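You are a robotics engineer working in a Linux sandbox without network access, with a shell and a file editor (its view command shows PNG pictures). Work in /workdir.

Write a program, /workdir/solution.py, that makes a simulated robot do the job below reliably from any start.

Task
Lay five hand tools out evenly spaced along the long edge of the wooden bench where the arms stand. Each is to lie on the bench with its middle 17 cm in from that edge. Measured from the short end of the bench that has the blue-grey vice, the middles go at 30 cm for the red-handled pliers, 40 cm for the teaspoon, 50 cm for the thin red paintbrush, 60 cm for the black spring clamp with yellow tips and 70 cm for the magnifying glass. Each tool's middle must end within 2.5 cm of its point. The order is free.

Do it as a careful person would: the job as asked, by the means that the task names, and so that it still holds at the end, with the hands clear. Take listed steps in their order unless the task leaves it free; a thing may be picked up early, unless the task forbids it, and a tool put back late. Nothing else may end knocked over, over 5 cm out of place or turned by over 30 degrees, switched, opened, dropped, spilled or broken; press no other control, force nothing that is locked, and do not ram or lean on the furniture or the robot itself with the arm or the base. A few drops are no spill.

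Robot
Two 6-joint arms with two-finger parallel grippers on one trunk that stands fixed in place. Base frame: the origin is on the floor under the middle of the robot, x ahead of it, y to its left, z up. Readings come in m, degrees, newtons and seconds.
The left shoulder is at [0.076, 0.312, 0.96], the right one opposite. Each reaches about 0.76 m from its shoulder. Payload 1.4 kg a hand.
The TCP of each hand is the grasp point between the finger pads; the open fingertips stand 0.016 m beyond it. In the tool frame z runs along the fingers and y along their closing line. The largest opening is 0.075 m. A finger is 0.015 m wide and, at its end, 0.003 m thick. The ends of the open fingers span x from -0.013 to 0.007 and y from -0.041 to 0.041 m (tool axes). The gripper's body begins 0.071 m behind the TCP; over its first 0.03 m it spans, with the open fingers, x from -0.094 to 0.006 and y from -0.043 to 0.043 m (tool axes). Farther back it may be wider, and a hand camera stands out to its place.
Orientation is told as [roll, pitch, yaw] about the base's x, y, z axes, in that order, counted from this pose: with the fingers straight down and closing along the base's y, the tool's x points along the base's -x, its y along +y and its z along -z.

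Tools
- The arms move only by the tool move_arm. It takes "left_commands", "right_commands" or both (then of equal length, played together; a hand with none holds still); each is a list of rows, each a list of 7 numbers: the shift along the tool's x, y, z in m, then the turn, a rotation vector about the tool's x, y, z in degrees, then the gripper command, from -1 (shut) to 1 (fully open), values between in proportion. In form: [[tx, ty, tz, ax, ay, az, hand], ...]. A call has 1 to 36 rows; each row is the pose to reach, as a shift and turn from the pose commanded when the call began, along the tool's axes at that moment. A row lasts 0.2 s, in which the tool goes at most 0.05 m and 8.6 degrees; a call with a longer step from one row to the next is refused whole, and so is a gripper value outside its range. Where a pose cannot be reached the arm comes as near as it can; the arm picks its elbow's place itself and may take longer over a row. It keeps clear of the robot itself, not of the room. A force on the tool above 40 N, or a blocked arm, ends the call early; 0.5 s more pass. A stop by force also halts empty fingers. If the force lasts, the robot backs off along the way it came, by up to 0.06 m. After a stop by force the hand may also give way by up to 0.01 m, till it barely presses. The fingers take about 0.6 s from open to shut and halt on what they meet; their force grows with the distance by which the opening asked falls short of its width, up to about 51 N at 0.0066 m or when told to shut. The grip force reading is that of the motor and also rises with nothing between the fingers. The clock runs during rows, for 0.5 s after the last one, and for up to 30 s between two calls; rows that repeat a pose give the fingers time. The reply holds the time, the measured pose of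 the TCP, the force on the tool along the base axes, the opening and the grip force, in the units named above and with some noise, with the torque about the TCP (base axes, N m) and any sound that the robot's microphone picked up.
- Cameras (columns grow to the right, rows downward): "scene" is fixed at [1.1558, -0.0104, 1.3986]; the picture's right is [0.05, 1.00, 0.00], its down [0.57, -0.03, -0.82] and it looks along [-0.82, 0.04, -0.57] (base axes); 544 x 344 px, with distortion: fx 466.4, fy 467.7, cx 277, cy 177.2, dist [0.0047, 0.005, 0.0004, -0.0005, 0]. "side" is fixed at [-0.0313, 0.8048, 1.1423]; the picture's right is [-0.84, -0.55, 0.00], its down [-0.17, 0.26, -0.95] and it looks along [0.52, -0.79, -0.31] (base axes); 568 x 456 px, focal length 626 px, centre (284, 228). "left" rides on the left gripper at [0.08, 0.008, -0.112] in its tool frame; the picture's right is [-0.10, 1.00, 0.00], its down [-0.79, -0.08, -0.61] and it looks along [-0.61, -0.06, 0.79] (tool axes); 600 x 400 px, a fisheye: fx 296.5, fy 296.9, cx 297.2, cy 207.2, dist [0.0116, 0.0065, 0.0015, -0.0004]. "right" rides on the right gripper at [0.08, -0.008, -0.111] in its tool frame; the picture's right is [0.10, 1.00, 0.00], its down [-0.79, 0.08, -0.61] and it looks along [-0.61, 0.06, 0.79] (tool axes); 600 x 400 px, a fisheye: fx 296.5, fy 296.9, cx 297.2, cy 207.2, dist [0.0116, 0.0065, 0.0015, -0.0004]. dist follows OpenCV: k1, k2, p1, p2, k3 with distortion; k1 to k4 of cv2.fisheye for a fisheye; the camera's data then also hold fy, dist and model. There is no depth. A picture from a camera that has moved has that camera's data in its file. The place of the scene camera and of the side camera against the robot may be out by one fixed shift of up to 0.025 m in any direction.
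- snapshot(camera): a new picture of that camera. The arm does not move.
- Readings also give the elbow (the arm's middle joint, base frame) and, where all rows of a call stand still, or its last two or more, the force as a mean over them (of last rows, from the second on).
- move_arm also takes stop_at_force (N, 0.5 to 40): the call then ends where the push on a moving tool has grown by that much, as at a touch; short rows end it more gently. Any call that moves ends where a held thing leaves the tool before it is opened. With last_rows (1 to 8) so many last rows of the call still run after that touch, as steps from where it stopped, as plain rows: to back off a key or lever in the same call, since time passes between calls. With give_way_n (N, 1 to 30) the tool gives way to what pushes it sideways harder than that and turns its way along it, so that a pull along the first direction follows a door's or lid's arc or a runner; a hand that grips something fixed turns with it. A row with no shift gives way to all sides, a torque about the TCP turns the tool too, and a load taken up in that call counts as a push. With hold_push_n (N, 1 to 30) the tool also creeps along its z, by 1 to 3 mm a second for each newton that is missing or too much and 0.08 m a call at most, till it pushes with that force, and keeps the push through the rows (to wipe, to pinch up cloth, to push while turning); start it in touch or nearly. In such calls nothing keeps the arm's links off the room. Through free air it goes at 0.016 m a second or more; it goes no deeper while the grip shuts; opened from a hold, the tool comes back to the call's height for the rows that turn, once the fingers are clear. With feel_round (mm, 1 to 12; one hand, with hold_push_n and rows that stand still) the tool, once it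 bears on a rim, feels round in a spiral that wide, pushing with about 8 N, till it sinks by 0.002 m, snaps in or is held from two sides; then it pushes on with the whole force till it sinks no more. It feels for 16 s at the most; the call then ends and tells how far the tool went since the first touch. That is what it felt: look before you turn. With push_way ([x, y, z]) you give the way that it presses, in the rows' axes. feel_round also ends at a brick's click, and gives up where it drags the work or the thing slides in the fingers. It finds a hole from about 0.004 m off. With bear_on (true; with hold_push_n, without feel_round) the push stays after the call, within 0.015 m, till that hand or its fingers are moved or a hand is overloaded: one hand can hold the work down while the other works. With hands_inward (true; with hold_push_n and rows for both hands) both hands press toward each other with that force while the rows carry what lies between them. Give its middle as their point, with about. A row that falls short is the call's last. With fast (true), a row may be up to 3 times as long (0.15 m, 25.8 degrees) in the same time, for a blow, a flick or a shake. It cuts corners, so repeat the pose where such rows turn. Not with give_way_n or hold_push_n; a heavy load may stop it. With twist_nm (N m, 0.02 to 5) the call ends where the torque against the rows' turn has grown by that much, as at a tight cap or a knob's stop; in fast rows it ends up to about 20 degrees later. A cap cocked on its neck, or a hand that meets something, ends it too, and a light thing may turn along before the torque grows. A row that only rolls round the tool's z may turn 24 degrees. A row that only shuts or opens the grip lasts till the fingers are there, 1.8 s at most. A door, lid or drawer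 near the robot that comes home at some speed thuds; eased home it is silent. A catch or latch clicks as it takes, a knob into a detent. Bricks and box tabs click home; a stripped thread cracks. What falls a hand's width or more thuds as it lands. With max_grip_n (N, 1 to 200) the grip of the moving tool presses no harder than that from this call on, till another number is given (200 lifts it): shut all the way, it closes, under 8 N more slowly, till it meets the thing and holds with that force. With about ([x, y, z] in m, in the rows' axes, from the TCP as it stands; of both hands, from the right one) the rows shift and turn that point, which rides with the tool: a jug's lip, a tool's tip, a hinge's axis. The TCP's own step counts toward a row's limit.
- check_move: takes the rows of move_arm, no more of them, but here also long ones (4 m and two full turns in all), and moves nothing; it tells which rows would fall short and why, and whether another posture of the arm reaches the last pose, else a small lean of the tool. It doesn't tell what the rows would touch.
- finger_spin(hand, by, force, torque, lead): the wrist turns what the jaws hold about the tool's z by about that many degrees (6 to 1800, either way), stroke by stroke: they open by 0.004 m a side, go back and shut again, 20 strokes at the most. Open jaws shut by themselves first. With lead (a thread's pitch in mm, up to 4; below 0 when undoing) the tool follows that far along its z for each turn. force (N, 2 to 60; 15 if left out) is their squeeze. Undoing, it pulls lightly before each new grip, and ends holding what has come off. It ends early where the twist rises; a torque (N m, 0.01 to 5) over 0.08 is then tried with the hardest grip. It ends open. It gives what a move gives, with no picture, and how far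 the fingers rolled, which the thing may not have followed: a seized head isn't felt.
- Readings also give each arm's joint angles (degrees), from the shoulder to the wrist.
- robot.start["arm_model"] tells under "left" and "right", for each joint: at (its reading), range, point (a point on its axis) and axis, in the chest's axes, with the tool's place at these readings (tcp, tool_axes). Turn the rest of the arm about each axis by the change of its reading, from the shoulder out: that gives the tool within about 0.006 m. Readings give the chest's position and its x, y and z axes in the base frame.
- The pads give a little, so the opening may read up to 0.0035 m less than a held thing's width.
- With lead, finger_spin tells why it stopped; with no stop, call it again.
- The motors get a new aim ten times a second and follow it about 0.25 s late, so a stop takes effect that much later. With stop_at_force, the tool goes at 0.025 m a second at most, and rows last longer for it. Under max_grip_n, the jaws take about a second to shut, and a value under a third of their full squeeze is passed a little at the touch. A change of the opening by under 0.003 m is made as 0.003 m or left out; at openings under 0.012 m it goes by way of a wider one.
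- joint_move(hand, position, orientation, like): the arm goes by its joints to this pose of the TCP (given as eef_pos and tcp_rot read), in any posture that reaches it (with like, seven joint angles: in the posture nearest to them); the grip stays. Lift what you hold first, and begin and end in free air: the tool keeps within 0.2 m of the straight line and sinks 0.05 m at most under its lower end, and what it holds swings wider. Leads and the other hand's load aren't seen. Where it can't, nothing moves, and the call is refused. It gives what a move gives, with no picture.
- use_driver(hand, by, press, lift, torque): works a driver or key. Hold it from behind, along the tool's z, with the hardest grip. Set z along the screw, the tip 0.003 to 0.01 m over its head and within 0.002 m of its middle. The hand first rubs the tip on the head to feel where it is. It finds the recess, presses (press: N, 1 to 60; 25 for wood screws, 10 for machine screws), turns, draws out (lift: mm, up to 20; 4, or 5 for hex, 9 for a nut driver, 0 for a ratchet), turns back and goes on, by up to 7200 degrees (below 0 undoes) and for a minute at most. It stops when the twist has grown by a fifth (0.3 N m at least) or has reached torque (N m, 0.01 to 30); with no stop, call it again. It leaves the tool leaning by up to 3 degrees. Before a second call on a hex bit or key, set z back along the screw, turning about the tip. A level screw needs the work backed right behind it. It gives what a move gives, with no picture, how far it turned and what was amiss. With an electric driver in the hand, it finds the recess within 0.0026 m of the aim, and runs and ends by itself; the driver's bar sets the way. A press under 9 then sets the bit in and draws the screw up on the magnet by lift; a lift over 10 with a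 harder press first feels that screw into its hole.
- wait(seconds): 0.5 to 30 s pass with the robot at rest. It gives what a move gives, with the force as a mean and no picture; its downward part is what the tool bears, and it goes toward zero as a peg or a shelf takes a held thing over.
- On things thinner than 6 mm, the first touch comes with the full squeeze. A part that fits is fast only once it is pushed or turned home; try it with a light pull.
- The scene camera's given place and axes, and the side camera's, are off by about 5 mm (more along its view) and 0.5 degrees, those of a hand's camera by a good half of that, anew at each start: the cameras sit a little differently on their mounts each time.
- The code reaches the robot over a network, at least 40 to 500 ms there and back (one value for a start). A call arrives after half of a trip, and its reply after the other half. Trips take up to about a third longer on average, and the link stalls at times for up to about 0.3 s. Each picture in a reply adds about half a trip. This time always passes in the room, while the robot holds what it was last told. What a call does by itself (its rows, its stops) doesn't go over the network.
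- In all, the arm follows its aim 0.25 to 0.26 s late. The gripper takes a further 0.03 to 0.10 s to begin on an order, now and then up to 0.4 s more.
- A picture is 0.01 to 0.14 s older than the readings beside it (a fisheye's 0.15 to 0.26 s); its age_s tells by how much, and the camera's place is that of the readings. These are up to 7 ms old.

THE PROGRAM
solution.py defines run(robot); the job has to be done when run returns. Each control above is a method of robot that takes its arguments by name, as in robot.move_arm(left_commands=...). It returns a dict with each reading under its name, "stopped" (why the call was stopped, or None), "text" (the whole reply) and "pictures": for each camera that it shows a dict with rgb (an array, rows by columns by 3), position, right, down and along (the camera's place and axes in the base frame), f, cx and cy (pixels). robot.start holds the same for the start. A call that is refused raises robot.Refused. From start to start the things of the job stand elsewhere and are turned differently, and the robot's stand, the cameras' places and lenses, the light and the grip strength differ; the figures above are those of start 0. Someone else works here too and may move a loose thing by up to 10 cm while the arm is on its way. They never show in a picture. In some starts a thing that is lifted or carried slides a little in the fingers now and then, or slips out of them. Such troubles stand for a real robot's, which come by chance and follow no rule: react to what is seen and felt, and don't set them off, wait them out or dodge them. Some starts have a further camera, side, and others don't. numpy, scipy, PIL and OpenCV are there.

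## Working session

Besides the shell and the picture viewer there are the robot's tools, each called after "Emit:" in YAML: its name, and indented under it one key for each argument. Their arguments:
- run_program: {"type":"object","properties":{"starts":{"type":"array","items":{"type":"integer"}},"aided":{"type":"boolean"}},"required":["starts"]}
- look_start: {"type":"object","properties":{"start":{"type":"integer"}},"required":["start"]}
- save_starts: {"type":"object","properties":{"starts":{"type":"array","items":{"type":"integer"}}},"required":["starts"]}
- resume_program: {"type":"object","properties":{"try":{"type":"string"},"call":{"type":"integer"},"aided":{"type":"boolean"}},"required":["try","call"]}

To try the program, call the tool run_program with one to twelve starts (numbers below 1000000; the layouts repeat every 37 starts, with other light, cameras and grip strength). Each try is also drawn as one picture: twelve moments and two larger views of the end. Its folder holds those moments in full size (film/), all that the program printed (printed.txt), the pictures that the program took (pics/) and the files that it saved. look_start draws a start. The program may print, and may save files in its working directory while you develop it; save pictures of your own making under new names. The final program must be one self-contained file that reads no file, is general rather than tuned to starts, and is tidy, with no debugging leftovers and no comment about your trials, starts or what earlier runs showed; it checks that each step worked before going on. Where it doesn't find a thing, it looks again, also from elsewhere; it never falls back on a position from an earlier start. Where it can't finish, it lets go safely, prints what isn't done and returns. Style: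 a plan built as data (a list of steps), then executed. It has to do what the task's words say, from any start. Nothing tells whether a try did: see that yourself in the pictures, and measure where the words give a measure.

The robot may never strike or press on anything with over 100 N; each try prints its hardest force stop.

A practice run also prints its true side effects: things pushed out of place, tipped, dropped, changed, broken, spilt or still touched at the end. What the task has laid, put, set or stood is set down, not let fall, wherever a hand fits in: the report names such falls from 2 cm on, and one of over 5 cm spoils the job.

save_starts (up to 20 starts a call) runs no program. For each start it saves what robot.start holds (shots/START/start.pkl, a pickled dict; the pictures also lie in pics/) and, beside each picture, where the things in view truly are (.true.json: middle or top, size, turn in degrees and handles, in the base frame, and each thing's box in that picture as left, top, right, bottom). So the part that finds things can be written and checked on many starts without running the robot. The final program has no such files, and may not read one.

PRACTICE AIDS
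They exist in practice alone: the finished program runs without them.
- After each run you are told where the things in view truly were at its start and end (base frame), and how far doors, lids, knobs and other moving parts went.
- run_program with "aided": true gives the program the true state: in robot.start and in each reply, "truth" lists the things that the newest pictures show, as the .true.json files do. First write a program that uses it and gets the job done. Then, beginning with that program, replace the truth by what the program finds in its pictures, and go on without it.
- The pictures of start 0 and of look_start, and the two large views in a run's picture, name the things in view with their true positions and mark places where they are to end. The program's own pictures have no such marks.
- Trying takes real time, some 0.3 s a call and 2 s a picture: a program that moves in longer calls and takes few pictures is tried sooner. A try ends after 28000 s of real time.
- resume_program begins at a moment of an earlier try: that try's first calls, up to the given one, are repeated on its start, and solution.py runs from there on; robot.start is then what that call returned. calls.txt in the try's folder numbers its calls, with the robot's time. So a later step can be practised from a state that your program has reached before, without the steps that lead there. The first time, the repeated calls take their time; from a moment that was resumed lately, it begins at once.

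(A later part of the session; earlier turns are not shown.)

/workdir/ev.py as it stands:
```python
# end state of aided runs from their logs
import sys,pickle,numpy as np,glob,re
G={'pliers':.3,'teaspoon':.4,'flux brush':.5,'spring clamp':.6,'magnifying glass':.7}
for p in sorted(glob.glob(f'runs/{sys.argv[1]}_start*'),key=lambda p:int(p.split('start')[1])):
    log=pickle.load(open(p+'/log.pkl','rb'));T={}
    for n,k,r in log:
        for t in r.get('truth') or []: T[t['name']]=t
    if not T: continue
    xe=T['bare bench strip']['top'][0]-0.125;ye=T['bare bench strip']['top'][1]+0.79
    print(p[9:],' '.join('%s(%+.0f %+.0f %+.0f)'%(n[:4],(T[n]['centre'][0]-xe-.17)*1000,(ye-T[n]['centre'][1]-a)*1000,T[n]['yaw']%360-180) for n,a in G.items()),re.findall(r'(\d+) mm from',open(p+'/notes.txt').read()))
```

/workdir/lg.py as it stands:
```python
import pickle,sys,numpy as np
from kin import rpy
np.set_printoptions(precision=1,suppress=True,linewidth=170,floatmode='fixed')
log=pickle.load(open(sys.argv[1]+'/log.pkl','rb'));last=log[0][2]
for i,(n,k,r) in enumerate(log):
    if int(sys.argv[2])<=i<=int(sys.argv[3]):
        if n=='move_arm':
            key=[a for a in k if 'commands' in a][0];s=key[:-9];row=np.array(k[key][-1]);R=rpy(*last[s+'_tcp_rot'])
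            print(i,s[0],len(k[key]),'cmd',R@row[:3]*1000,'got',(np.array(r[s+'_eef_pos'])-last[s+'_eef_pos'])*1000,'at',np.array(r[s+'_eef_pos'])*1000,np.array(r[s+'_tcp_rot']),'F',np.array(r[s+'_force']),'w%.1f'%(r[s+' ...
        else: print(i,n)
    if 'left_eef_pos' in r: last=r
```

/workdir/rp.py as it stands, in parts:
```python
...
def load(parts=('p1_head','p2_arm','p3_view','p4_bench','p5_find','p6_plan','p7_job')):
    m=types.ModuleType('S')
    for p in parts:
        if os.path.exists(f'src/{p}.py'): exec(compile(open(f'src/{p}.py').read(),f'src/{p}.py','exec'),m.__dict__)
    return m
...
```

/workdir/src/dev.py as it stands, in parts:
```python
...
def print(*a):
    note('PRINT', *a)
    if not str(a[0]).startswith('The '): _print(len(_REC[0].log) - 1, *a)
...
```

```bash
cd /workdir && cat src/p5_find.py; python ev.py 006; cat runs/006_start0/notes.txt
```

```text
# ---------------------------------------------------------------- the tools

COLOURS = ('red', 'yellow', 'black', 'grey')
TOOL_LEVEL = TOP + 0.008
Place = namedtuple('Place', 'xy yaw')       # a tool's middle, and the way from its head to its handle


class Tool:
    """A tool's point in the row, its shape, the cues that tell it, and where it may be gripped.

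    The shape is one half of the tool, in mm: coloured chains of ellipsoids, each given as
    (along, across, height, radius, half height).
    """

    def __init__(self, name, along, parts, cues, least, grips, middle=0):
        self.name, self.along, self.cues, self.least = name, along, cues, least
        self.grips, self.middle = np.array(grips) * MM, np.array([0, middle * MM])
        self.parts = [(colour, np.array(chain) * (1, side, 1, 1, 1) * MM) for colour, chain in parts for side in (1, -1)]
        self.balls = np.vstack([np.linspace(a, b, 2 + int(np.linalg.norm(b - a) / 0.008))
                                for _, chain in self.parts for a, b in zip(chain, chain[1:])])

    def discs(self, place):
        """The tool's footprint, as rows of x, y and radius."""
        return np.c_[place.xy + self.balls[:, :2] @ turn2(place.yaw).T, self.balls[:, 3]]

    def width(self, grip):
        near = self.balls[np.abs(self.balls[:, 0] - grip) < 0.01]
        return 2 * (near[:, 1] + near[:, 3]).max()

    def draw(self, yaw, lean, cell):
        """Masks by colour of the tool as an Overhead shows it; lean is the shift per height there."""
        size, fine = 2 * int(0.115 / cell) + 1, 3
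        labels = np.zeros((size * fine, size * fine), np.uint8)
        circle = unit(np.linspace(0, 2 * np.pi, 16, endpoint=False)).T
        leaning = (circle @ lean)[:, None]
        for colour, chain in self.parts:
            radius, half = chain[:, 3, None, None], chain[:, 4, None, None]
            centres = chain[:, :2] @ turn2(yaw).T + np.outer(TOP + chain[:, 2] - TOOL_LEVEL, lean)
            rims = centres[:, None] + (radius ** 2 * circle + half ** 2 * leaning * lean) / np.hypot(radius, half * leaning)
            rims = ((rims[..., ::-1] / cell + size / 2) * fine * 16 - 8).round().astype(np.int32)
            for pair in zip(rims, rims[1:]):
                cv2.fillConvexPoly(labels, cv2.convexHull(np.vstack(pair)), COLOURS.index(colour) + 1, shift=4)
        return {colour: cv2.resize(np.float32(labels == COLOURS.index(colour) + 1), (size, size), interpolation=cv2.INTER_AREA)
                for colour in {colour for colour, _ in self.parts}}

    def template(self, yaw, lean, cell):
        """Weights on the cue maps that sum to a high score where the tool lies, and its outline."""
        masks = self.draw(yaw, lean, cell)
        body = sum(masks.values())
        outside = (1 - 2 * blur(body, 0.0015 / cell)).clip(0)
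        weights = {}
        for name in self.cues.keys() - {'edge'}:
            own, weight = masks.get(name, body), self.cues[name]
            around = blur(own, 0.006 / cell) * outside
            weights[name] = weight * (own / own.sum() - (weight > 0) * around / around.sum())
        gx, gy = np.gradient(blur(body, max(0.6, MM / cell)))
        scale = self.cues['edge'] / (gx * gx + gy * gy).sum()
        weights['cos'], weights['sin'] = scale * (gx * gx - gy * gy), scale * 2 * gx * gy
        return weights, body


# The more striking tools come first: each is wiped from the pictures before the next is sought.
TOOLS = [
    Tool('pliers', 0.30, grips=(0, 10, -8, 20), middle=4, least=0.3, cues=dict(red=0.5, grey=0.1, edge=0.4), parts=[
        ('grey', [(-82, 0, 8, 5, 3), (-63, 0, 8, 12, 4), (-43, 0, 8, 12, 5)]),
        ('grey', [(-35, 5, 8, 5.5, 5), (-16, 12.5, 8, 5.5, 5)]),
        ('red', [(-8, 14.5, 8, 7, 8), (20, 19, 8, 6.5, 7.5), (50, 20.8, 8, 6.5, 7.5), (81, 20.7, 8, 6, 7)])]),
    Tool('spring clamp', 0.60, grips=(-32, -40, -25), middle=-11, least=0.25, cues=dict(yellow=0.5, black=0.15, edge=0.35), parts=[
        ('black', [(-62, 10, 12, 5, 9), (-46, 18, 12, 5.5, 11), (-20, 20.5, 12, 5.5, 11), (0, 22.5, 12, 5.5, 11),
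                   (30, 27.5, 12, 5.5, 11), (64, 35, 12, 4.5, 9)]),
        ('black', [(0, 0, 12, 7, 10), (0, 16, 12, 10, 6)]),
        ('yellow', [(-71, 4, 12, 5, 12), (-60, 4, 12, 5, 12)]),
        ('yellow', [(35, 39, 12, 5.5, 10), (72, 41.5, 12, 7, 12.5)])]),
    Tool('magnifying glass', 0.70, grips=(5, 15, 25), least=0.3, cues=dict(black=0.27, grey=0.4, edge=0.5), parts=[
        ('black', [(*((-53.5, 0) + 39 * unit(angle)), 7, 2.5, 6) for angle in np.linspace(0, np.pi, 13)]),
        ('black', [(-10, 0, 8, 6, 6), (15, 0, 8, 7, 7), (60, 0, 9, 9.5, 9.5), (86, 0, 9, 9.5, 9.5)])]),
    Tool('paintbrush', 0.50, grips=(-5, -20, 10, -35), least=0.3, cues=dict(red=0.5, grey=0.05, yellow=0.1, edge=0.35), parts=[
        ('yellow', [(-80, 0, 3, 0.8, 0.8), (-70, 0, 3, 2.7, 2.7), (-65, 0, 3, 2.3, 2.3)]),
        ('grey', [(-62, 0, 3, 2.3, 2.3), (-44, 0, 3, 2.8, 2.8)]),
        ('red', [(-41, 0, 3, 2.8, 2.8), (-10, 0, 3.4, 3.4, 3.4), (79, 0, 2, 1.8, 1.8)])]),
    Tool('teaspoon', 0.40, grips=(5, -5, 20), least=0.36, cues=dict(grey=0.4, glint=0.3, edge=0.4, red=-0.6), parts=[
        ('grey', [(-26, 0, 11, 2, 1), (-10, 0, 13, 2, 1), (25, 0, 9, 3.5, 1), (66, 0, 2, 4, 1)]),
        ('grey', [(-63, 0, 8, 7, 1), (-53, 0, 7, 13, 4), (-46, 0, 7, 14.5, 5), (-39, 0, 8, 13, 4), (-31, 0, 9, 7, 1)])]),
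]


# ---------------------------------------------------------------- finding the tools

Fit = namedtuple('Fit', 'score seen place')


class Cues(Overhead):
    """Maps of the tools' colours and of edges, for tools on the bench or lifted off it."""

    def __init__(self, view, bench, lift=0):
        super().__init__(view, TOOL_LEVEL + lift, bench)
        light, red, yellow = np.moveaxis(self.colour - self.wood, -1, 0)
        gx, gy = np.gradient(blur(self.colour, 0.8) * np.float32([1, 2, 1.5]), axis=(0, 1))
        energy = blur(cv2.dilate((gx * gx + gy * gy).sum(-1), np.ones((5, 5))), 1) + 0.035 ** 2
        maps = dict(red=ramp(red, 0.08, 0.35), yellow=ramp(yellow - red, 0.12, 0.45),
                    black=ramp(-light - 2 * red, 0.15, 0.7) * (1 - ramp(red, 0.08, 0.35)),
                    grey=ramp(-red, 0.015, 0.09), glint=ramp(blur(np.abs(blur(light, 0.7) - blur(light, 2.5)), 1.5), 0.03, 0.12),
                    cos=(gx * gx - gy * gy).sum(-1) / energy, sin=2 * (gx * gy).sum(-1) / energy)
        self.maps = {name: np.float32(values * self.seen) for name, values in maps.items()}

    def bare(self):
        """Where this view shows plain wood, lit or in shadow."""
        typical = np.median(self.wood[self.seen & (self.slope < 0.8)], 0) if (self.seen & (self.slope < 0.8)).any() else 0
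        light, red, yellow = np.moveaxis(blur(self.colour, 2) - typical, -1, 0)
        plain = self.seen & (light > -0.9) & (light < 0.5) & (np.abs(red) < 0.12) & (np.abs(yellow) < 0.08)
        return cv2.morphologyEx(np.float32(plain), cv2.MORPH_OPEN, np.ones((9, 9)))

    def sample(self, values, points):
        cells = np.float32(point_cell(points) - self.low)
        return cv2.remap(np.float32(values), cells[None, :, 1], cells[None, :, 0], cv2.INTER_LINEAR)[0]

    def lean(self, place):
        return (place.xy - self.foot) / self.height

    def scorer(self, tool, place):
        """A function that tells how well the tool fits at places near this one."""
        weights, body = tool.template(place.yaw, self.lean(place), MM)
        terms = []
        for name, kernel in weights.items():
            cells = np.argwhere(np.abs(kernel) > 0.03 * np.abs(kernel).max())
            terms.append((self.maps[name], (cells - len(body) // 2) * MM @ turn2(place.yaw), kernel[tuple(cells.T)]))
        return lambda at: sum(self.sample(values, at.xy + points @ turn2(at.yaw).T) @ kernel for values, points, kernel in terms)

    def share(self, values, tool, place):
        """The mean of a map over the tool's footprint."""
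        return self.sample(values, tool.discs(place)[:, :2]).mean()

    def wipe(self, tool, place):
        """Clear the maps where this tool shows."""
        body = sum(tool.draw(place.yaw, self.lean(place), MM).values())
        row, column = point_cell(place.xy) - self.low - len(body) // 2
        body = cv2.warpAffine(cv2.dilate(body, np.ones((7, 7))), np.float32([[1, 0, column], [0, 1, row]]), self.seen.shape[::-1])
        for values in self.maps.values():
            values *= 1 - body


def refine(cues, tool, place):
    """The best fit of a tool near a place, in the views that show it sharpest."""
    cues = sorted(cues, key=lambda cue: -cue.share(cue.sharpness, tool, place))[:3]
    weights = np.array([cue.share(cue.sharpness, tool, place) for cue in cues]) + 1e-9
    weights /= weights.sum()
    scorers = [cue.scorer(tool, place) for cue in cues]

    def fit(at):
        return weights @ [scorer(at) for scorer in scorers], at

    moves = np.array([(1, 0, 0), (0, 1, 0), (0, 0, 1), (0, 0.5, 0.5), (0, 0.5, -0.5)])
    score, place = fit(place)
    for step in (0.004, 0.002, 0.001, 0.0005):
        for _ in range(4):
            best = max((fit(Place(place.xy + turn2(place.yaw) @ move[:2], place.yaw + move[2] / 0.06))
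                        for move in np.vstack([moves, -moves]) * step), key=lambda pair: pair[0])
            if best[0] <= score:
                break
            score, place = best
    seen = weights @ [cue.share(cue.seen, tool, place) for cue in cues]
    return Fit(score / max(seen, 0.7), seen, place)


def search(cues, tool, centre, extent, yaws):
    """The best fit of a tool whose middle lies within centre +- extent, at one of these yaws."""
    cell, border = 2 * MM, int(0.115 / (2 * MM))
    count = (2 * np.array(extent) / cell).astype(int) + 2 * border
    origin = np.array(centre) - extent - border * cell
    shape = [fft.next_fast_len(int(n), True) for n in count]

    def coarse(values, cue):
        row, column = point_cell(origin) - cue.low
        return cv2.warpAffine(blur(values, 0.7), np.float32([[2, 0, column], [0, 2, row]]), shape[::-1],
                              flags=cv2.INTER_LINEAR | cv2.WARP_INVERSE_MAP)

    total = sum(coarse(cue.sharpness, cue) for cue in cues) + 1e-6
    spectra = {name: fft.rfft2(sum(coarse(cue.maps[name] * cue.sharpness, cue) for cue in cues) / total)
               for name in cues[0].maps}
    lean = np.mean([cue.lean(Place(centre, 0)) for cue in cues], 0) * (1, len(cues) == 1)
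    scores = []
    for yaw in yaws:
        weights, _ = tool.template(yaw, lean, cell)
        score = fft.irfft2(sum(spectra[name] * fft.rfft2(kernel, shape).conj() for name, kernel in weights.items()), shape)
        scores.append(score[:count[0] - 2 * border, :count[1] - 2 * border])
    best, best_yaw = np.max(scores, 0), np.asarray(yaws)[np.argmax(scores, 0)]
    peaks = sorted(map(tuple, np.argwhere(best >= ndimage.maximum_filter(best, 9))), key=lambda peak: -best[peak])
    fits = [refine(cues, tool, Place(origin + (np.array(peak) + border) * cell, best_yaw[peak])) for peak in peaks[:4]]
    return max(fits, key=lambda fit: fit.score)


start0 plie(-9 -2 -1) teas(+0 +2 +0) flux(-3 +2 +0) spri(+1 +11 +0) magn(-9 +0 +0) ['10', '1', '8', '2', '1']
start1 plie(-8 +0 +0) teas(+0 +3 +0) flux(-12 +3 +0) spri(-8 +12 -1) magn(-9 +2 +2) ['9', '5', '9', '11', '2']
start8 plie(-2 -3 +0) teas(-0 +2 +1) flux(-5 +0 +0) spri(-11 +12 -1) magn(-8 +1 +1) ['3', '9', '8', '3', '0']
start14 plie(-7 -2 +0) teas(-2 -1 +0) flux(-8 -1 +0) spri(+1 +11 +0) magn(-11 +1 +1) ['9', '1', '10', '6', '1']
 26 survey pliers s0.65 v1.00 (89.0 262.5 -20.7)
 26 survey spring s0.40 v0.90 (172.3 666.2 15.3)
 26 survey magnif s0.54 v0.89 (78.3 859.3 34.8)
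 26 survey paintb s0.69 v0.79 (58.7 575.4 -20.0)
 26 survey teaspo s0.52 v0.98 (138.2 490.2 14.8)
 26 plan teas l a5 t28 o36 ->(170.0 400.0 0.0) c1.0 | pain l a-5 t28 o37 ->(170.0 500.0 0.0) c1.0 | spri r a-32 t28 o75 ->(170.0 589.0 0.0) c1.0 | magn r a5 t28 o44 ->(163.0 700.0 0.0) c1.3 | plie l a0 t28 o75 ->(163.0 304.0 0.0) c1.3
 28 sight teaspo s0.62 v1.00 (139.1 489.7 15.5) (138.2 490.2 14.8) true (137.0 492.0 15.0) z7.0 tilt 0
 30 sight teaspo s0.65 v1.00 (140.0 489.4 15.5) (139.1 489.7 15.5) true (137.0 492.0 15.0) z7.0 tilt 0
 38 touch True [-0.  -0.2 -1.9]
 39 width 5.8 5.8
 40 sight teaspo s0.44 v-2.00 (139.8 490.2 15.3) (141.7 489.7 15.3) HELD true (138.0 492.0 15.0) z7.0 tilt 1
 42 width 6.8 5.8
 43 PRINT Looking again: the left arm was stopped: stopped in row 1 (left hand): the held thing left the tool; the commanded pose is now the measured one.
 67 survey pliers s0.66 v1.00 (89.0 262.5 -20.7)
 67 survey spring s0.45 v0.99 (171.3 666.4 14.8)
 67 survey magnif s0.52 v0.85 (78.2 859.0 34.5)
 67 survey paintb s0.70 v0.74 (58.3 575.3 -20.0)
 67 survey teaspo s0.50 v1.00 (152.1 485.9 15.8)
 67 plan teas l a5 t28 o36 ->(170.0 400.0 0.0) c1.0 | pain l a-5 t28 o37 ->(163.0 500.0 0.0) c1.2 | spri r a-32 t28 o75 ->(166.0 589.0 0.0) c1.1 | magn r a5 t28 o44 ->(163.0 700.0 0.0) c1.3 | plie l a0 t28 o75 ->(163.0 304.0 0.0) c1.6
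 69 sight teaspo s0.61 v1.00 (154.0 485.3 15.8) (152.1 485.9 15.8) true (151.0 488.0 16.0) z7.0 tilt 5
 71 sight teaspo s0.60 v1.00 (154.0 485.3 15.8) (154.0 485.3 15.8) true (151.0 488.0 16.0) z7.0 tilt 5
 80 touch True [-0.3  0.3 -1.7]
 81 width 5.8 5.8
 82 sight teaspo s0.43 v-2.00 (154.2 485.6 15.8) (156.2 485.0 15.8) HELD true (153.0 488.0 16.0) z7.0 tilt 5
 83 PRINT Looking again: the left arm was stopped: stopped in row 5 (left hand): the held thing left the tool; the commanded pose is now the measured one.
108 survey pliers s0.64 v1.00 (89.5 262.6 -20.7)
108 survey spring s0.43 v0.90 (171.1 666.4 14.6)
108 survey magnif s0.49 v0.89 (78.0 859.0 34.5)
108 survey paintb s0.66 v0.79 (58.7 575.4 -20.0)
108 survey teaspo s0.49 v0.94 (145.4 481.0 16.3)
108 plan teas l a5 t28 o36 ->(170.0 400.0 0.0) c1.0 | pain l a-5 t28 o37 ->(170.0 500.0 0.0) c1.0 | plie l a0 t28 o75 ->(170.0 304.0 0.0) c1.1 | spri r a-32 t28 o75 ->(170.0 589.0 0.0) c1.1 | magn r a5 t28 o44 ->(163.0 700.0 0.0) c1.3
111 sight teaspo s0.60 v1.00 (146.8 480.6 16.3) (145.4 481.0 16.3) true (144.0 483.0 16.0) z7.0 tilt 3
113 sight teaspo s0.63 v1.00 (146.9 480.5 16.3) (146.8 480.6 16.3) true (144.0 483.0 16.0) z7.0 tilt 3
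121 touch True [-0.5 -0.2 -1.8]
122 width 5.8 5.8
123 sight teaspo s0.44 v-1.00 (145.1 479.3 16.2) (146.1 479.0 16.2) HELD true (144.0 481.0 17.0) z7.0 tilt 7
125 width 5.8 5.8
127 PRINT Looking again: the left arm was stopped: stopped in row 5 (left hand): the held thing left the tool; the commanded pose is now the measured one.
150 survey pliers s0.65 v1.00 (89.0 262.5 -20.7)
150 survey spring s0.41 v0.92 (171.9 666.2 15.3)
150 survey magnif s0.53 v0.89 (78.2 859.0 34.5)
150 survey paintb s0.68 v0.79 (58.7 575.4 -20.0)
150 survey teaspo s0.51 v1.00 (141.8 427.4 18.2)
150 plan pain l a-5 t28 o37 ->(170.0 500.0 0.0) c1.0 | teas l a5 t28 o36 ->(170.0 400.0 0.0) c1.0 | spri r a-32 t28 o75 ->(170.0 589.0 0.0) c1.1 | magn r a5 t28 o44 ->(163.0 700.0 0.0) c1.3 | plie l a0 t28 o75 ->(163.0 304.0 0.0) c1.5
152 sight paintb s0.53 v0.85 (62.0 576.6 -20.0) (58.7 575.4 -20.0) true (58.0 577.0 -20.0) z3.0 tilt 1
154 sight paintb s0.54 v0.85 (62.0 576.6 -20.0) (62.0 576.6 -20.0) true (58.0 577.0 -20.0) z3.0 tilt 1
161 touch True [ 0.5  0.3 -1.2]
162 width 5. 6.8
163 sight paintb s0.15 v5.00 (67.3 578.6 -20.2) (62.6 576.8 -20.2) HELD true (58.0 576.0 -20.0) z3.0 tilt 1
165 width 5. 6.8
167 width 5. 6.8
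168 sight paintb s0.23 v2.00 (133.8 501.6 0.2) (131.8 501.6 0.2) HELD true (126.0 503.0 0.0) z51.0 tilt 1
169 width 5. 6.8
177 touch True [ 1.3 -1.3 -0.6]
177 width 5. 6.8
182 sight paintb s0.72 v1.00 (171.0 501.2 -0.2) (170.0 500.0 0.0) true (167.0 502.0 0.0) z3.0 tilt 9
184 sight teaspo s0.62 v1.00 (142.8 427.3 19.4) (141.8 427.4 18.2) true (141.0 430.0 19.0) z7.0 tilt 5
187 sight teaspo s0.61 v1.00 (142.8 427.3 19.4) (142.8 427.3 19.4) true (141.0 430.0 19.0) z7.0 tilt 5
196 touch True [ 0.5 -0.5 -1.9]
197 width 5.8 5.8
198 sight teaspo s0.41 v0.00 (143.0 427.0 19.4) (143.0 427.0 19.4) HELD true (140.0 428.0 19.0) z7.0 tilt 3
200 width 5.8 5.8
201 width 5.8 5.8
202 sight teaspo s0.39 v-1.00 (130.1 402.0 0.3) (131.1 402.0 0.3) HELD true (128.0 404.0 0.0) z54.0 tilt 3
204 width 5.8 5.8
214 touch True [ 1.9 -0.5 -0.3]
214 width 5.8 5.8
219 sight teaspo s0.61 v1.00 (170.5 401.2 -0.2) (170.0 400.0 0.0) true (170.0 402.0 0.0) z7.0 tilt 0
222 sight spring s0.47 v1.00 (169.6 665.4 15.3) (171.9 666.2 15.3) true (169.5 667.5 15.0) z13.0 tilt 1
226 sight spring s0.44 v1.00 (169.6 665.4 15.3) (169.6 665.4 15.3) true (169.5 667.5 15.0) z13.0 tilt 1
233 touch True [-2.3 -1.3 -3.4]
234 width 55.4 50.8
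235 sight spring s0.23 v6.00 (178.0 663.7 15.2) (172.2 665.3 15.2) HELD true (172.5 668.5 15.0) z13.0 tilt 1
237 width 55.4 50.8
239 width 55.4 50.8
240 sight spring s0.26 v6.00 (136.8 590.3 -0.4) (130.8 590.3 -0.4) HELD true (131.0 593.8 0.0) z57.0 tilt 1
241 width 55.4 50.8
250 touch True [1.4 0.8 1.5]
250 width 55.4 50.8
255 sight spring s0.47 v1.00 (173.0 587.2 0.2) (170.0 589.0 0.0) true (171.0 589.8 0.0) z13.0 tilt 1
257 sight magnif s0.58 v0.81 (79.0 858.5 34.5) (78.2 859.0 34.5) true (78.0 863.0 35.0) z9.0 tilt 0
260 sight magnif s0.56 v0.73 (79.1 857.8 34.5) (79.0 858.5 34.5) true (78.0 863.0 35.0) z9.0 tilt 0
269 touch True [ 0.6 -0.5 -3.7]
270 width 18.4 14.
271 sight magnif s0.30 v-3.00 (81.2 859.7 34.4) (83.7 858.0 34.4) HELD true (80.0 864.0 34.0) z9.0 tilt 0
273 width 18.4 14.
275 width 18.4 14.
276 sight magnif s0.27 v0.00 (130.1 702.2 0.1) (130.1 702.2 0.1) HELD true (125.0 704.0 0.0) z53.0 tilt 1
277 width 18.4 14.
287 touch True [3.4 1.  0.5]
287 width 18.4 14.
292 sight magnif s0.50 v0.81 (162.5 696.3 -0.2) (163.0 700.0 0.0) true (161.0 700.0 0.0) z9.0 tilt 0
296 sight pliers s0.67 v1.00 (88.8 262.7 -19.7) (89.0 262.5 -20.7) true (90.3 264.3 -20.0) z8.0 tilt 1
299 sight pliers s0.74 v0.89 (88.3 262.5 -19.7) (88.8 262.7 -19.7) true (90.3 264.3 -20.0) z8.0 tilt 1
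307 touch True [ 0.8  0.2 -2. ]
308 width 50. 47.
309 sight pliers s0.47 v-2.00 (89.0 261.7 -19.5) (90.9 262.4 -19.5) HELD true (90.3 262.3 -20.0) z8.0 tilt 1
311 width 50. 47.
313 width 50. 47.
314 sight pliers s0.52 v-1.00 (129.5 304.3 0.1) (130.5 304.3 0.1) HELD true (129.0 303.8 0.0) z52.0 tilt 1
315 width 50. 47.
324 touch True [-0.   0.2  0.3]
324 width 50. 47.
329 sight pliers s0.73 v0.97 (160.5 305.0 -0.5) (163.0 304.0 0.0) true (160.9 305.8 -1.0) z8.0 tilt 1
350 survey pliers s0.65 v0.99 (160.4 304.9 -0.8)
350 survey spring s0.43 v0.95 (171.3 588.3 0.2)
350 survey magnif s0.50 v0.98 (162.6 696.4 0.2)
350 survey paintb s0.67 v1.00 (169.0 501.3 0.2)
350 survey teaspo s0.52 v0.95 (169.7 400.8 -1.2)
350 plan []
350 PRINT The pliers lies 10 mm from its point.
350 PRINT The spring clamp lies 1 mm from its point.
350 PRINT The magnifying glass lies 8 mm from its point.
350 PRINT The paintbrush lies 2 mm from its point.
350 PRINT The teaspoon lies 1 mm from its point.
```

```bash
cd /workdir && python lg.py runs/006_start0 36 45; python lg.py runs/006_start0 79 85;  python lg.py runs/006_start0 120 129; python - <<'E'
import pickle
log=pickle.load(open('runs/006_start0/log.pkl','rb'))
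for i in (39,41,42,43,83,125,126,127):
    r=log[i][2]; print(i, r.get('left_grasp_force'), [t for t in r.get('truth',[]) if t['name']=='teaspoon'])
print(log[43][2]['text'])
print(log[83][2]['text'])
E
ls runs/006_start0; cat runs/006_start0/printed.txt | tail -20
```

```text
36 l 1 cmd [ 0.0 -0.0 -3.0] got [ 0.1  0.1 -3.3] at [526.7 104.5 764.3] [  0.0 -25.9  16.2] F [-0.1 -0.6  2.9] w36.0 
37 l 1 cmd [ 0.0  0.0 -3.0] got [ 0.2 -0.1 -0.4] at [526.9 104.4 763.9] [ -0.1 -26.0  16.2] F [0.4 0.3 3.6] w36.0 
38 l 1 cmd [ 0.0  0.0 -3.0] got [-0.2 -0.3 -0.1] at [526.7 104.1 763.8] [ -0.1 -26.0  16.2] F [-1.1  0.8  5.3] w36.0 
39 l 4 cmd [0.0 0.0 0.0] got [1.7 0.1 0.1] at [528.4 104.2 763.9] [  0.0 -26.7  16.1] F [-0.8 -0.1  3.0] w5.8 
40 snapshot
41 l 5 cmd [-1.7  0.3 43.5] got [-8.9  3.7 20.4] at [519.5 107.9 784.3] [  1.7 -24.1  15.6] F [-5.4  2.0 -2.2] w5.8 
42 l 4 cmd [ 7.2 -3.4 23.1] got [ 7.0 -5.2 25.5] at [526.5 102.7 809.8] [ -0.2 -26.0  16.3] F [ 0.9 -0.2 -1.2] w6.8 
43 l 5 cmd [-9.0 88.1 -2.8] got [-0.2  1.7  1.2] at [526.3 104.4 811.0] [ -0.4 -26.0  16.3] F [-3.9  1.7 -0.2] w0.0 stopped in row 1 (left hand): the held thing left the tool; 
44 l 4 cmd [0.0 0.0 0.0] got [ 0.0 -0.1  0.0] at [526.3 104.3 811.0] [ -0.4 -26.0  16.2] F [-2.4  1.1  0.7] w36.0 
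45 l 5 cmd [ 0.0 -0.0 40.0] got [-1.5  0.5 30.7] at [524.8 104.8 841.7] [  0.3 -25.3  15.9] F [-1.4  0.8 -1.1] w36.0 
79 l 1 cmd [-0.0 -0.0 -3.0] got [ 0.0  0.1 -0.1] at [540.6 108.2 764.1] [ -0.1 -26.0  16.6] F [-0.6 -1.1  3.3] w36.0 
80 l 1 cmd [-0.0 -0.0 -3.0] got [ 0.0  0.0 -0.1] at [540.6 108.2 764.0] [ -0.1 -26.0  16.6] F [-0.6 -1.1  4.9] w36.0 
81 l 4 cmd [0.0 0.0 0.0] got [ 2.5  0.1 -0.1] at [543.1 108.3 763.9] [ -0.2 -26.6  16.6] F [-1.3 -0.8  2.9] w5.8 
82 snapshot
83 l 5 cmd [-2.2 -0.3 43.7] got [-8.2  2.2 20.3] at [534.9 110.5 784.2] [  1.3 -24.5  15.8] F [-1.0 -0.6 -1.0] w0.0 stopped in row 5 (left hand): the held thing left the tool; 
84 l 4 cmd [0.0 0.0 0.0] got [-0.2 -0.3 -0.4] at [534.7 110.2 783.8] [  1.4 -24.5  15.7] F [ 1.8 -0.6  0.8] w36.0 
85 l 5 cmd [-0.1  0.0 40.0] got [-2.8  1.3 31.4] at [531.9 111.5 815.2] [  2.1 -23.8  15.4] F [-0.7  0.7 -2.3] w36.0 
120 l 1 cmd [-0.0  0.0 -3.0] got [ 0.2 -0.2 -0.5] at [533.6 113.4 764.2] [ -0.1 -26.0  17.0] F [ 0.5 -0.8  3.0] w36.0 
121 l 1 cmd [ 0.0  0.0 -3.0] got [-0.3 -0.6 -0.5] at [533.3 112.8 763.7] [ -0.1 -26.0  17.0] F [ 0.1 -0.2  5.1] w36.0 
122 l 4 cmd [0.0 0.0 0.0] got [-0.3  1.7  0.1] at [533.0 114.5 763.8] [  0.3 -26.0  16.8] F [-3.5  2.3  4.3] w5.8 
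123 snapshot
124 l 5 cmd [ 0.8 -1.5 43.7] got [-3.4  1.4 20.1] at [529.6 115.9 783.9] [  1.4 -24.7  16.3] F [ 1.8 -0.6 -2.8] w5.8 
125 l 4 cmd [ 4.2 -2.9 23.6] got [ 4.1 -2.9 25.2] at [533.7 113.0 809.1] [ -0.2 -26.1  17.1] F [ 4.6 -1.4 -1.5] w5.8 
126 l 2 cmd [-21.7   0.1  -0.1] got [-19.1   1.0   3.1] at [514.6 114.0 812.2] [ -0.5 -26.1  17.1] F [ 3.4 -2.0 -1.1] w5.8 
127 l 5 cmd [ 2.9 76.6 -5.2] got [ 0.8 73.0 -6.7] at [515.4 187.0 805.5] [ -0.9 -26.0   1.7] F [-0.1 -0.7  0.6] w0.0 stopped in row 5 (left hand): the held thing left the tool; 
128 l 4 cmd [0.0 0.0 0.0] got [-0.1  0.1  0.0] at [515.3 187.1 805.5] [ -0.9 -25.9   1.7] F [-1.2  1.0 -0.6] w36.0 
129 l 5 cmd [-0.0 -0.0 40.1] got [-2.6  0.1 32.5] at [512.7 187.2 838.0] [ -0.6 -25.1   1.5] F [-0.6  0.9 -2.1] w36.0 
39 50.7 [{'name': 'teaspoon', 'centre': [0.518, 0.098, 0.757], 'size': [0.14, 0.029, 0.014], 'yaw': -165.0, 'tilt': 1, 'foot_top_z': [0.75, 0.765], 'handles': [[0.537, 0.103, 0.757]]}]
41 50.8 [{'name': 'teaspoon', 'centre': [0.508, 0.101, 0.777], 'size': [0.14, 0.029, 0.014], 'yaw': -165.0, 'tilt': 2, 'foot_top_z': [0.767, 0.787], 'handles': [[0.526, 0.107, 0.776]]}]
42 0.1 [{'name': 'teaspoon', 'centre': [0.519, 0.098, 0.785], 'size': [0.14, 0.029, 0.014], 'yaw': -164.0, 'tilt': 24, 'foot_top_z': [0.749, 0.821], 'handles': [[0.536, 0.103, 0.793]]}]
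43 38.3 [{'name': 'teaspoon', 'centre': [0.531, 0.102, 0.757], 'size': [0.14, 0.029, 0.014], 'yaw': -164.0, 'tilt': 5, 'foot_top_z': [0.749, 0.765], 'handles': [[0.55, 0.108, 0.757]]}]
83 39.2 [{'name': 'teaspoon', 'centre': [0.524, 0.107, 0.757], 'size': [0.14, 0.029, 0.014], 'yaw': -164.0, 'tilt': 5, 'foot_top_z': [0.749, 0.765], 'handles': [[0.543, 0.113, 0.757]]}]
125 51.4 [{'name': 'teaspoon', 'centre': [0.524, 0.108, 0.802], 'size': [0.14, 0.029, 0.014], 'yaw': -163.0, 'tilt': 7, 'foot_top_z': [0.793, 0.81], 'handles': [[0.543, 0.113, 0.801]]}]
126 51.0 [{'name': 'teaspoon', 'centre': [0.506, 0.11, 0.805], 'size': [0.14, 0.029, 0.014], 'yaw': -163.0, 'tilt': 7, 'foot_top_z': [0.796, 0.814], 'handles': [[0.524, 0.115, 0.805]]}]
127 39.2 [{'name': 'teaspoon', 'centre': [0.521, 0.16, 0.757], 'size': [0.14, 0.029, 0.014], 'yaw': -161.0, 'tilt': 5, 'foot_top_z': [0.749, 0.765], 'handles': [[0.539, 0.167, 0.757]]}]
t: 70.0
left_eef_pos: [0.5263, 0.1044, 0.811]
left_tcp_rot: [-0.4, -26.0, 16.3]
left_force: [-3.9, 1.7, -0.2]
left_moment: [0.01, -0.01, -0.02]
left_gripper_width: 0.0
left_grasp_force: 38.3
left_joint angles: [25.2, 48.2, 0.0, 75.6, 35.8, 106.6, 38.4]
left_elbow: [0.2561, 0.208, 1.1359]
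right_eef_pos: [0.2704, -0.38, 0.9808]
right_tcp_rot: [0.8, -4.9, 0.4]
right_force: [-0.2, -0.3, -1.2]
right_moment: [0.01, -0.04, -0.02]
right_gripper_width: 0.0749
right_grasp_force: 0.0
right_joint angles: [-18.8, -5.2, 0.0, 108.7, 72.2, 87.7, -19.2]
right_elbow: [0.0558, -0.299, 1.223]
left joints allow a turn about the tool's z of: [160.0, -80.0]
chest position: [0.0, 0.0001, 0.9599]
chest axes: [[1.0, 0.0, 0.0], [0.0, 1.0, 0.0], [0.0, 0.0, 1.0]]
stopped in row 1 (left hand): the held thing left the tool; the commanded pose is now the measured one
t: 134.1
left_eef_pos: [0.5349, 0.1105, 0.7842]
left_tcp_rot: [1.3, -24.5, 15.8]
left_force: [-1.0, -0.6, -1.0]
left_moment: [0.0, -0.09, -0.01]
left_gripper_width: 0.0
left_grasp_force: 39.2
left_joint angles: [24.2, 53.8, 0.0, 71.5, 36.4, 106.5, 37.6]
left_elbow: [0.2732, 0.2049, 1.116]
right_eef_pos: [0.272, -0.3791, 0.9797]
right_tcp_rot: [0.8, -5.9, -2.3]
right_force: [1.5, 0.5, 1.4]
right_moment: [0.0, -0.01, -0.03]
right_gripper_width: 0.0749
right_grasp_force: 0.1
right_joint angles: [-19.1, -5.9, 0.0, 109.5, 70.9, 87.5, -16.7]
right_elbow: [0.0529, -0.298, 1.223]
left joints allow a turn about the tool's z of: [160.0, -80.0]
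chest position: [0.0, 0.0001, 0.9599]
chest axes: [[1.0, 0.0, 0.0], [0.0, 1.0, 0.0], [0.0, 0.0, 1.0]]
stopped in row 5 (left hand): the held thing left the tool; the commanded pose is now the measured one
calls.txt
film
film.png
log.pkl
notes.txt
pics
printed.txt
solution.py
state.pkl
43 Looking again: the left arm was stopped: stopped in row 1 (left hand): the held thing left the tool; the commanded pose is now the measured one.
83 Looking again: the left arm was stopped: stopped in row 5 (left hand): the held thing left the tool; the commanded pose is now the measured one.
127 Looking again: the left arm was stopped: stopped in row 5 (left hand): the held thing left the tool; the commanded pose is now the measured one.
cpu 60 s
```

```bash
cd /workdir && grep -v -e ' width ' -e ' touch ' runs/006_start1/notes.txt | cut -c1-260
```

```text
 26 survey pliers s0.70 v0.96 (75.0 378.8 -20.4)
 26 survey spring s0.44 v0.99 (175.5 690.1 15.1)
 26 survey magnif s0.36 v0.99 (153.9 921.4 35.1)
 26 survey paintb s0.55 v0.90 (161.8 566.5 -20.1)
 26 survey teaspo s0.54 v0.94 (157.4 476.4 14.9)
 26 plan plie l a0 t28 o75 ->(163.0 304.0 0.0) c1.6 | teas l a5 t28 o36 ->(170.0 400.0 0.0) c1.0 | pain l a-5 t28 o37 ->(163.0 500.0 0.0) c1.3 | spri r a-32 t28 o75 ->(163.0 589.0 0.0) c1.2 | magn r a5 t28 o44 ->(163.0 700.0 0.0) c1.4
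 28 sight pliers s0.71 v0.96 (74.5 378.6 -20.4) (75.0 378.8 -20.4) true (76.3 381.3 -20.0) z8.0 tilt 1
 31 sight pliers s0.75 v0.89 (75.9 379.1 -19.9) (74.5 378.6 -20.4) true (76.3 381.3 -20.0) z8.0 tilt 1
 40 sight pliers s0.49 v0.00 (76.9 379.5 -19.9) (76.9 379.5 -19.9) HELD true (76.3 382.3 -20.0) z8.0 tilt 1
 45 sight pliers s0.33 v4.00 (133.4 306.9 -0.0) (129.4 306.9 -0.0) HELD true (127.9 311.8 -1.0) z47.0 tilt 2
 59 sight pliers s0.73 v0.99 (161.5 306.0 -0.5) (163.0 304.0 0.0) true (162.0 307.8 0.0) z8.0 tilt 1
 61 sight teaspo s0.63 v1.00 (158.9 476.0 14.9) (157.4 476.4 14.9) true (157.0 479.0 15.0) z7.0 tilt 0
 63 sight teaspo s0.61 v1.00 (158.9 476.0 14.9) (158.9 476.0 14.9) true (157.0 479.0 15.0) z7.0 tilt 0
 72 sight teaspo s0.39 v0.00 (158.2 475.4 14.9) (158.2 475.4 14.9) HELD true (157.0 480.0 14.0) z7.0 tilt 1
 77 sight teaspo s0.38 v-1.00 (129.2 401.1 0.7) (130.2 401.1 0.7) HELD true (129.0 405.0 0.0) z48.0 tilt 1
 92 sight teaspo s0.60 v1.00 (171.0 402.0 0.0) (170.0 400.0 0.0) true (170.0 403.0 0.0) z7.0 tilt 0
 94 sight paintb s0.55 v1.00 (166.1 568.1 -20.1) (161.8 566.5 -20.1) true (160.0 568.0 -20.0) z3.0 tilt 1
 96 sight paintb s0.56 v0.93 (166.1 568.1 -20.1) (166.1 568.1 -20.1) true (160.0 568.0 -20.0) z3.0 tilt 1
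106 sight paintb s0.20 v1.00 (168.5 568.5 -20.1) (167.6 568.2 -20.1) HELD true (161.0 569.0 -20.0) z3.0 tilt 2
111 sight paintb s0.17 v-2.00 (127.2 503.0 -0.4) (129.2 503.0 -0.4) HELD true (121.0 507.0 -1.0) z44.0 tilt 3
126 sight paintb s0.72 v1.00 (160.5 502.0 0.0) (163.0 500.0 0.0) true (156.0 503.0 0.0) z3.0 tilt 9
129 sight spring s0.47 v1.00 (174.7 688.8 15.1) (175.5 690.1 15.1) true (173.5 692.5 15.0) z13.0 tilt 1
133 sight spring s0.43 v1.00 (171.7 689.0 15.1) (174.7 688.8 15.1) true (173.5 692.5 15.0) z13.0 tilt 1
143 sight spring s0.24 v7.00 (180.5 686.3 15.2) (173.8 688.2 15.2) HELD true (173.5 691.5 15.0) z13.0 tilt 1
148 sight spring s0.26 v5.00 (135.9 590.1 -0.3) (130.9 590.1 -0.3) HELD true (131.4 594.8 -1.0) z52.0 tilt 2
161 sight spring s0.47 v1.00 (164.0 587.5 -0.5) (163.0 589.0 0.0) true (162.4 590.8 -1.0) z13.0 tilt 1
164 sight magnif s0.39 v0.90 (154.9 922.8 32.9) (153.9 921.4 35.1) true (154.0 928.0 35.0) z9.0 tilt 0
166 sight magnif s0.42 v0.73 (156.2 922.0 32.9) (154.9 922.8 32.9) true (154.0 928.0 35.0) z9.0 tilt 0
177 sight magnif s0.24 v-1.00 (156.9 921.9 32.6) (157.8 921.4 32.6) HELD true (155.0 929.0 34.0) z9.0 tilt 0
183 sight magnif s0.23 v1.00 (130.6 700.6 0.1) (129.6 700.6 0.1) HELD true (125.0 704.0 2.0) z52.0 tilt 0
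197 sight magnif s0.39 v0.80 (159.0 698.5 0.5) (163.0 700.0 0.0) true (158.0 702.0 2.0) z9.0 tilt 0
218 survey pliers s0.68 v0.97 (160.3 306.0 -0.2)
218 survey spring s0.46 v0.99 (164.1 588.5 -0.7)
218 survey magnif s0.40 v1.00 (158.2 698.2 1.0)
218 survey paintb s0.63 v0.97 (157.5 501.0 -0.2)
218 survey teaspo s0.52 v1.00 (169.9 401.0 -0.2)
218 plan pain l a-5 t28 o37 ->(163.0 500.0 0.0) c1.3 | magn r a5 t28 o44 ->(163.0 700.0 0.0) c1.4
221 sight paintb s0.71 v1.00 (160.5 502.0 -0.2) (157.5 501.0 -0.2) true (156.0 503.0 0.0) z3.0 tilt 9
223 sight paintb s0.70 v0.96 (161.5 502.0 -0.2) (160.5 502.0 -0.2) true (156.0 503.0 0.0) z3.0 tilt 9
233 sight paintb s0.27 v1.00 (164.6 502.1 -0.4) (163.6 502.1 -0.4) HELD true (157.0 505.0 -1.0) z3.0 tilt 11
238 sight paintb s0.25 v0.00 (129.9 499.6 -0.1) (129.9 499.6 -0.1) HELD true (123.0 501.0 0.0) z44.0 tilt 11
253 sight paintb s0.72 v1.00 (159.5 502.0 0.0) (163.0 500.0 0.0) true (156.0 503.0 0.0) z3.0 tilt 9
256 sight magnif s0.38 v0.99 (158.2 698.0 0.2) (158.2 698.2 1.0) true (158.0 702.0 2.0) z9.0 tilt 0
258 sight magnif s0.42 v0.73 (159.2 699.5 -0.2) (158.2 698.0 0.2) true (158.0 702.0 2.0) z9.0 tilt 0
268 sight magnif s0.24 v1.00 (161.1 700.0 -0.2) (160.1 700.0 -0.2) HELD true (158.0 702.0 2.0) z9.0 tilt 0
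274 sight magnif s0.22 v6.00 (136.4 699.6 -0.2) (130.4 699.6 -0.2) HELD true (129.0 703.0 2.0) z54.0 tilt 0
288 sight magnif s0.40 v0.84 (161.5 698.5 0.5) (163.0 700.0 0.0) true (161.0 702.0 2.0) z9.0 tilt 0
309 survey pliers s0.65 v0.90 (160.8 306.0 -0.2)
309 survey spring s0.42 v0.93 (165.1 589.0 -0.2)
309 survey magnif s0.38 v0.93 (161.2 698.0 1.7)
309 survey paintb s0.64 v1.00 (157.5 501.0 -0.2)
309 survey teaspo s0.56 v0.91 (169.9 401.5 -1.2)
309 plan pain l a-5 t28 o37 ->(163.0 500.0 0.0) c1.3
311 sight paintb s0.70 v1.00 (160.5 501.5 0.2) (157.5 501.0 -0.2) true (156.0 503.0 0.0) z3.0 tilt 9
313 sight paintb s0.74 v0.93 (161.5 501.0 0.2) (160.5 501.5 0.2) true (156.0 503.0 0.0) z3.0 tilt 9
323 sight paintb s0.24 v0.00 (162.9 501.1 0.1) (162.9 501.1 0.1) HELD true (156.0 505.0 0.0) z3.0 tilt 8
328 sight paintb s0.20 v-1.00 (130.0 500.0 0.1) (131.0 500.0 0.1) HELD true (124.0 503.0 0.0) z45.0 tilt 8
343 sight paintb s0.72 v1.00 (159.5 501.0 0.0) (163.0 500.0 0.0) true (156.0 503.0 0.0) z3.0 tilt 9
364 survey pliers s0.66 v0.94 (161.3 306.0 -0.2)
364 survey spring s0.49 v0.98 (164.1 588.0 -0.2)
364 survey magnif s0.41 v0.96 (161.2 698.8 1.0)
364 survey paintb s0.66 v0.96 (157.5 500.5 0.2)
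364 survey teaspo s0.54 v1.00 (169.9 401.3 -1.4)
364 plan pain l a-5 t28 o37 ->(163.0 500.0 0.0) c1.3
366 sight paintb s0.72 v1.00 (160.5 501.0 0.2) (157.5 500.5 0.2) true (156.0 503.0 0.0) z3.0 tilt 9
368 sight paintb s0.70 v0.96 (161.5 501.0 0.2) (160.5 501.0 0.2) true (156.0 503.0 0.0) z3.0 tilt 9
378 sight paintb s0.24 v2.00 (164.1 501.0 0.2) (162.1 501.1 0.2) HELD true (156.0 504.0 0.0) z3.0 tilt 9
383 sight paintb s0.24 v0.00 (129.9 499.6 0.1) (129.9 499.6 0.1) HELD true (123.0 501.0 0.0) z45.0 tilt 9
398 sight paintb s0.72 v1.00 (160.5 502.0 0.0) (163.0 500.0 0.0) true (157.0 504.0 0.0) z3.0 tilt 9
419 survey pliers s0.68 v0.97 (160.3 306.0 -0.2)
419 survey spring s0.46 v0.98 (164.1 588.5 -0.7)
419 survey magnif s0.40 v1.00 (161.2 698.3 1.0)
419 survey paintb s0.64 v0.97 (158.5 502.0 -0.2)
419 survey teaspo s0.51 v1.00 (169.9 401.5 -0.7)
419 plan pain l a-5 t28 o37 ->(163.0 500.0 0.0) c1.3
421 sight paintb s0.72 v1.00 (161.5 502.0 -0.2) (158.5 502.0 -0.2) true (157.0 504.0 0.0) z3.0 tilt 9
423 sight paintb s0.71 v0.93 (162.5 502.0 -0.2) (161.5 502.0 -0.2) true (157.0 504.0 0.0) z3.0 tilt 9
432 sight paintb s0.26 v3.00 (164.9 500.9 -0.2) (161.9 500.9 -0.2) HELD true (158.0 504.0 0.0) z3.0 tilt 9
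437 sight paintb s0.24 v3.00 (133.2 500.0 -0.0) (130.2 500.0 -0.0) HELD true (126.0 501.0 0.0) z45.0 tilt 9
452 sight paintb s0.72 v1.00 (162.0 501.0 0.0) (163.0 500.0 0.0) true (158.0 503.0 0.0) z3.0 tilt 9
473 survey pliers s0.66 v0.90 (161.3 306.0 -0.2)
473 survey spring s0.42 v0.91 (165.1 589.0 -0.2)
473 survey magnif s0.39 v0.92 (161.7 698.0 1.7)
473 survey paintb s0.66 v1.00 (159.5 501.0 -0.2)
473 survey teaspo s0.54 v0.94 (169.9 401.5 -1.2)
473 plan []
473 PRINT The pliers lies 9 mm from its point.
473 PRINT The spring clamp lies 5 mm from its point.
473 PRINT The magnifying glass lies 9 mm from its point.
473 PRINT The paintbrush lies 11 mm from its point.
473 PRINT The teaspoon lies 2 mm from its point.
```

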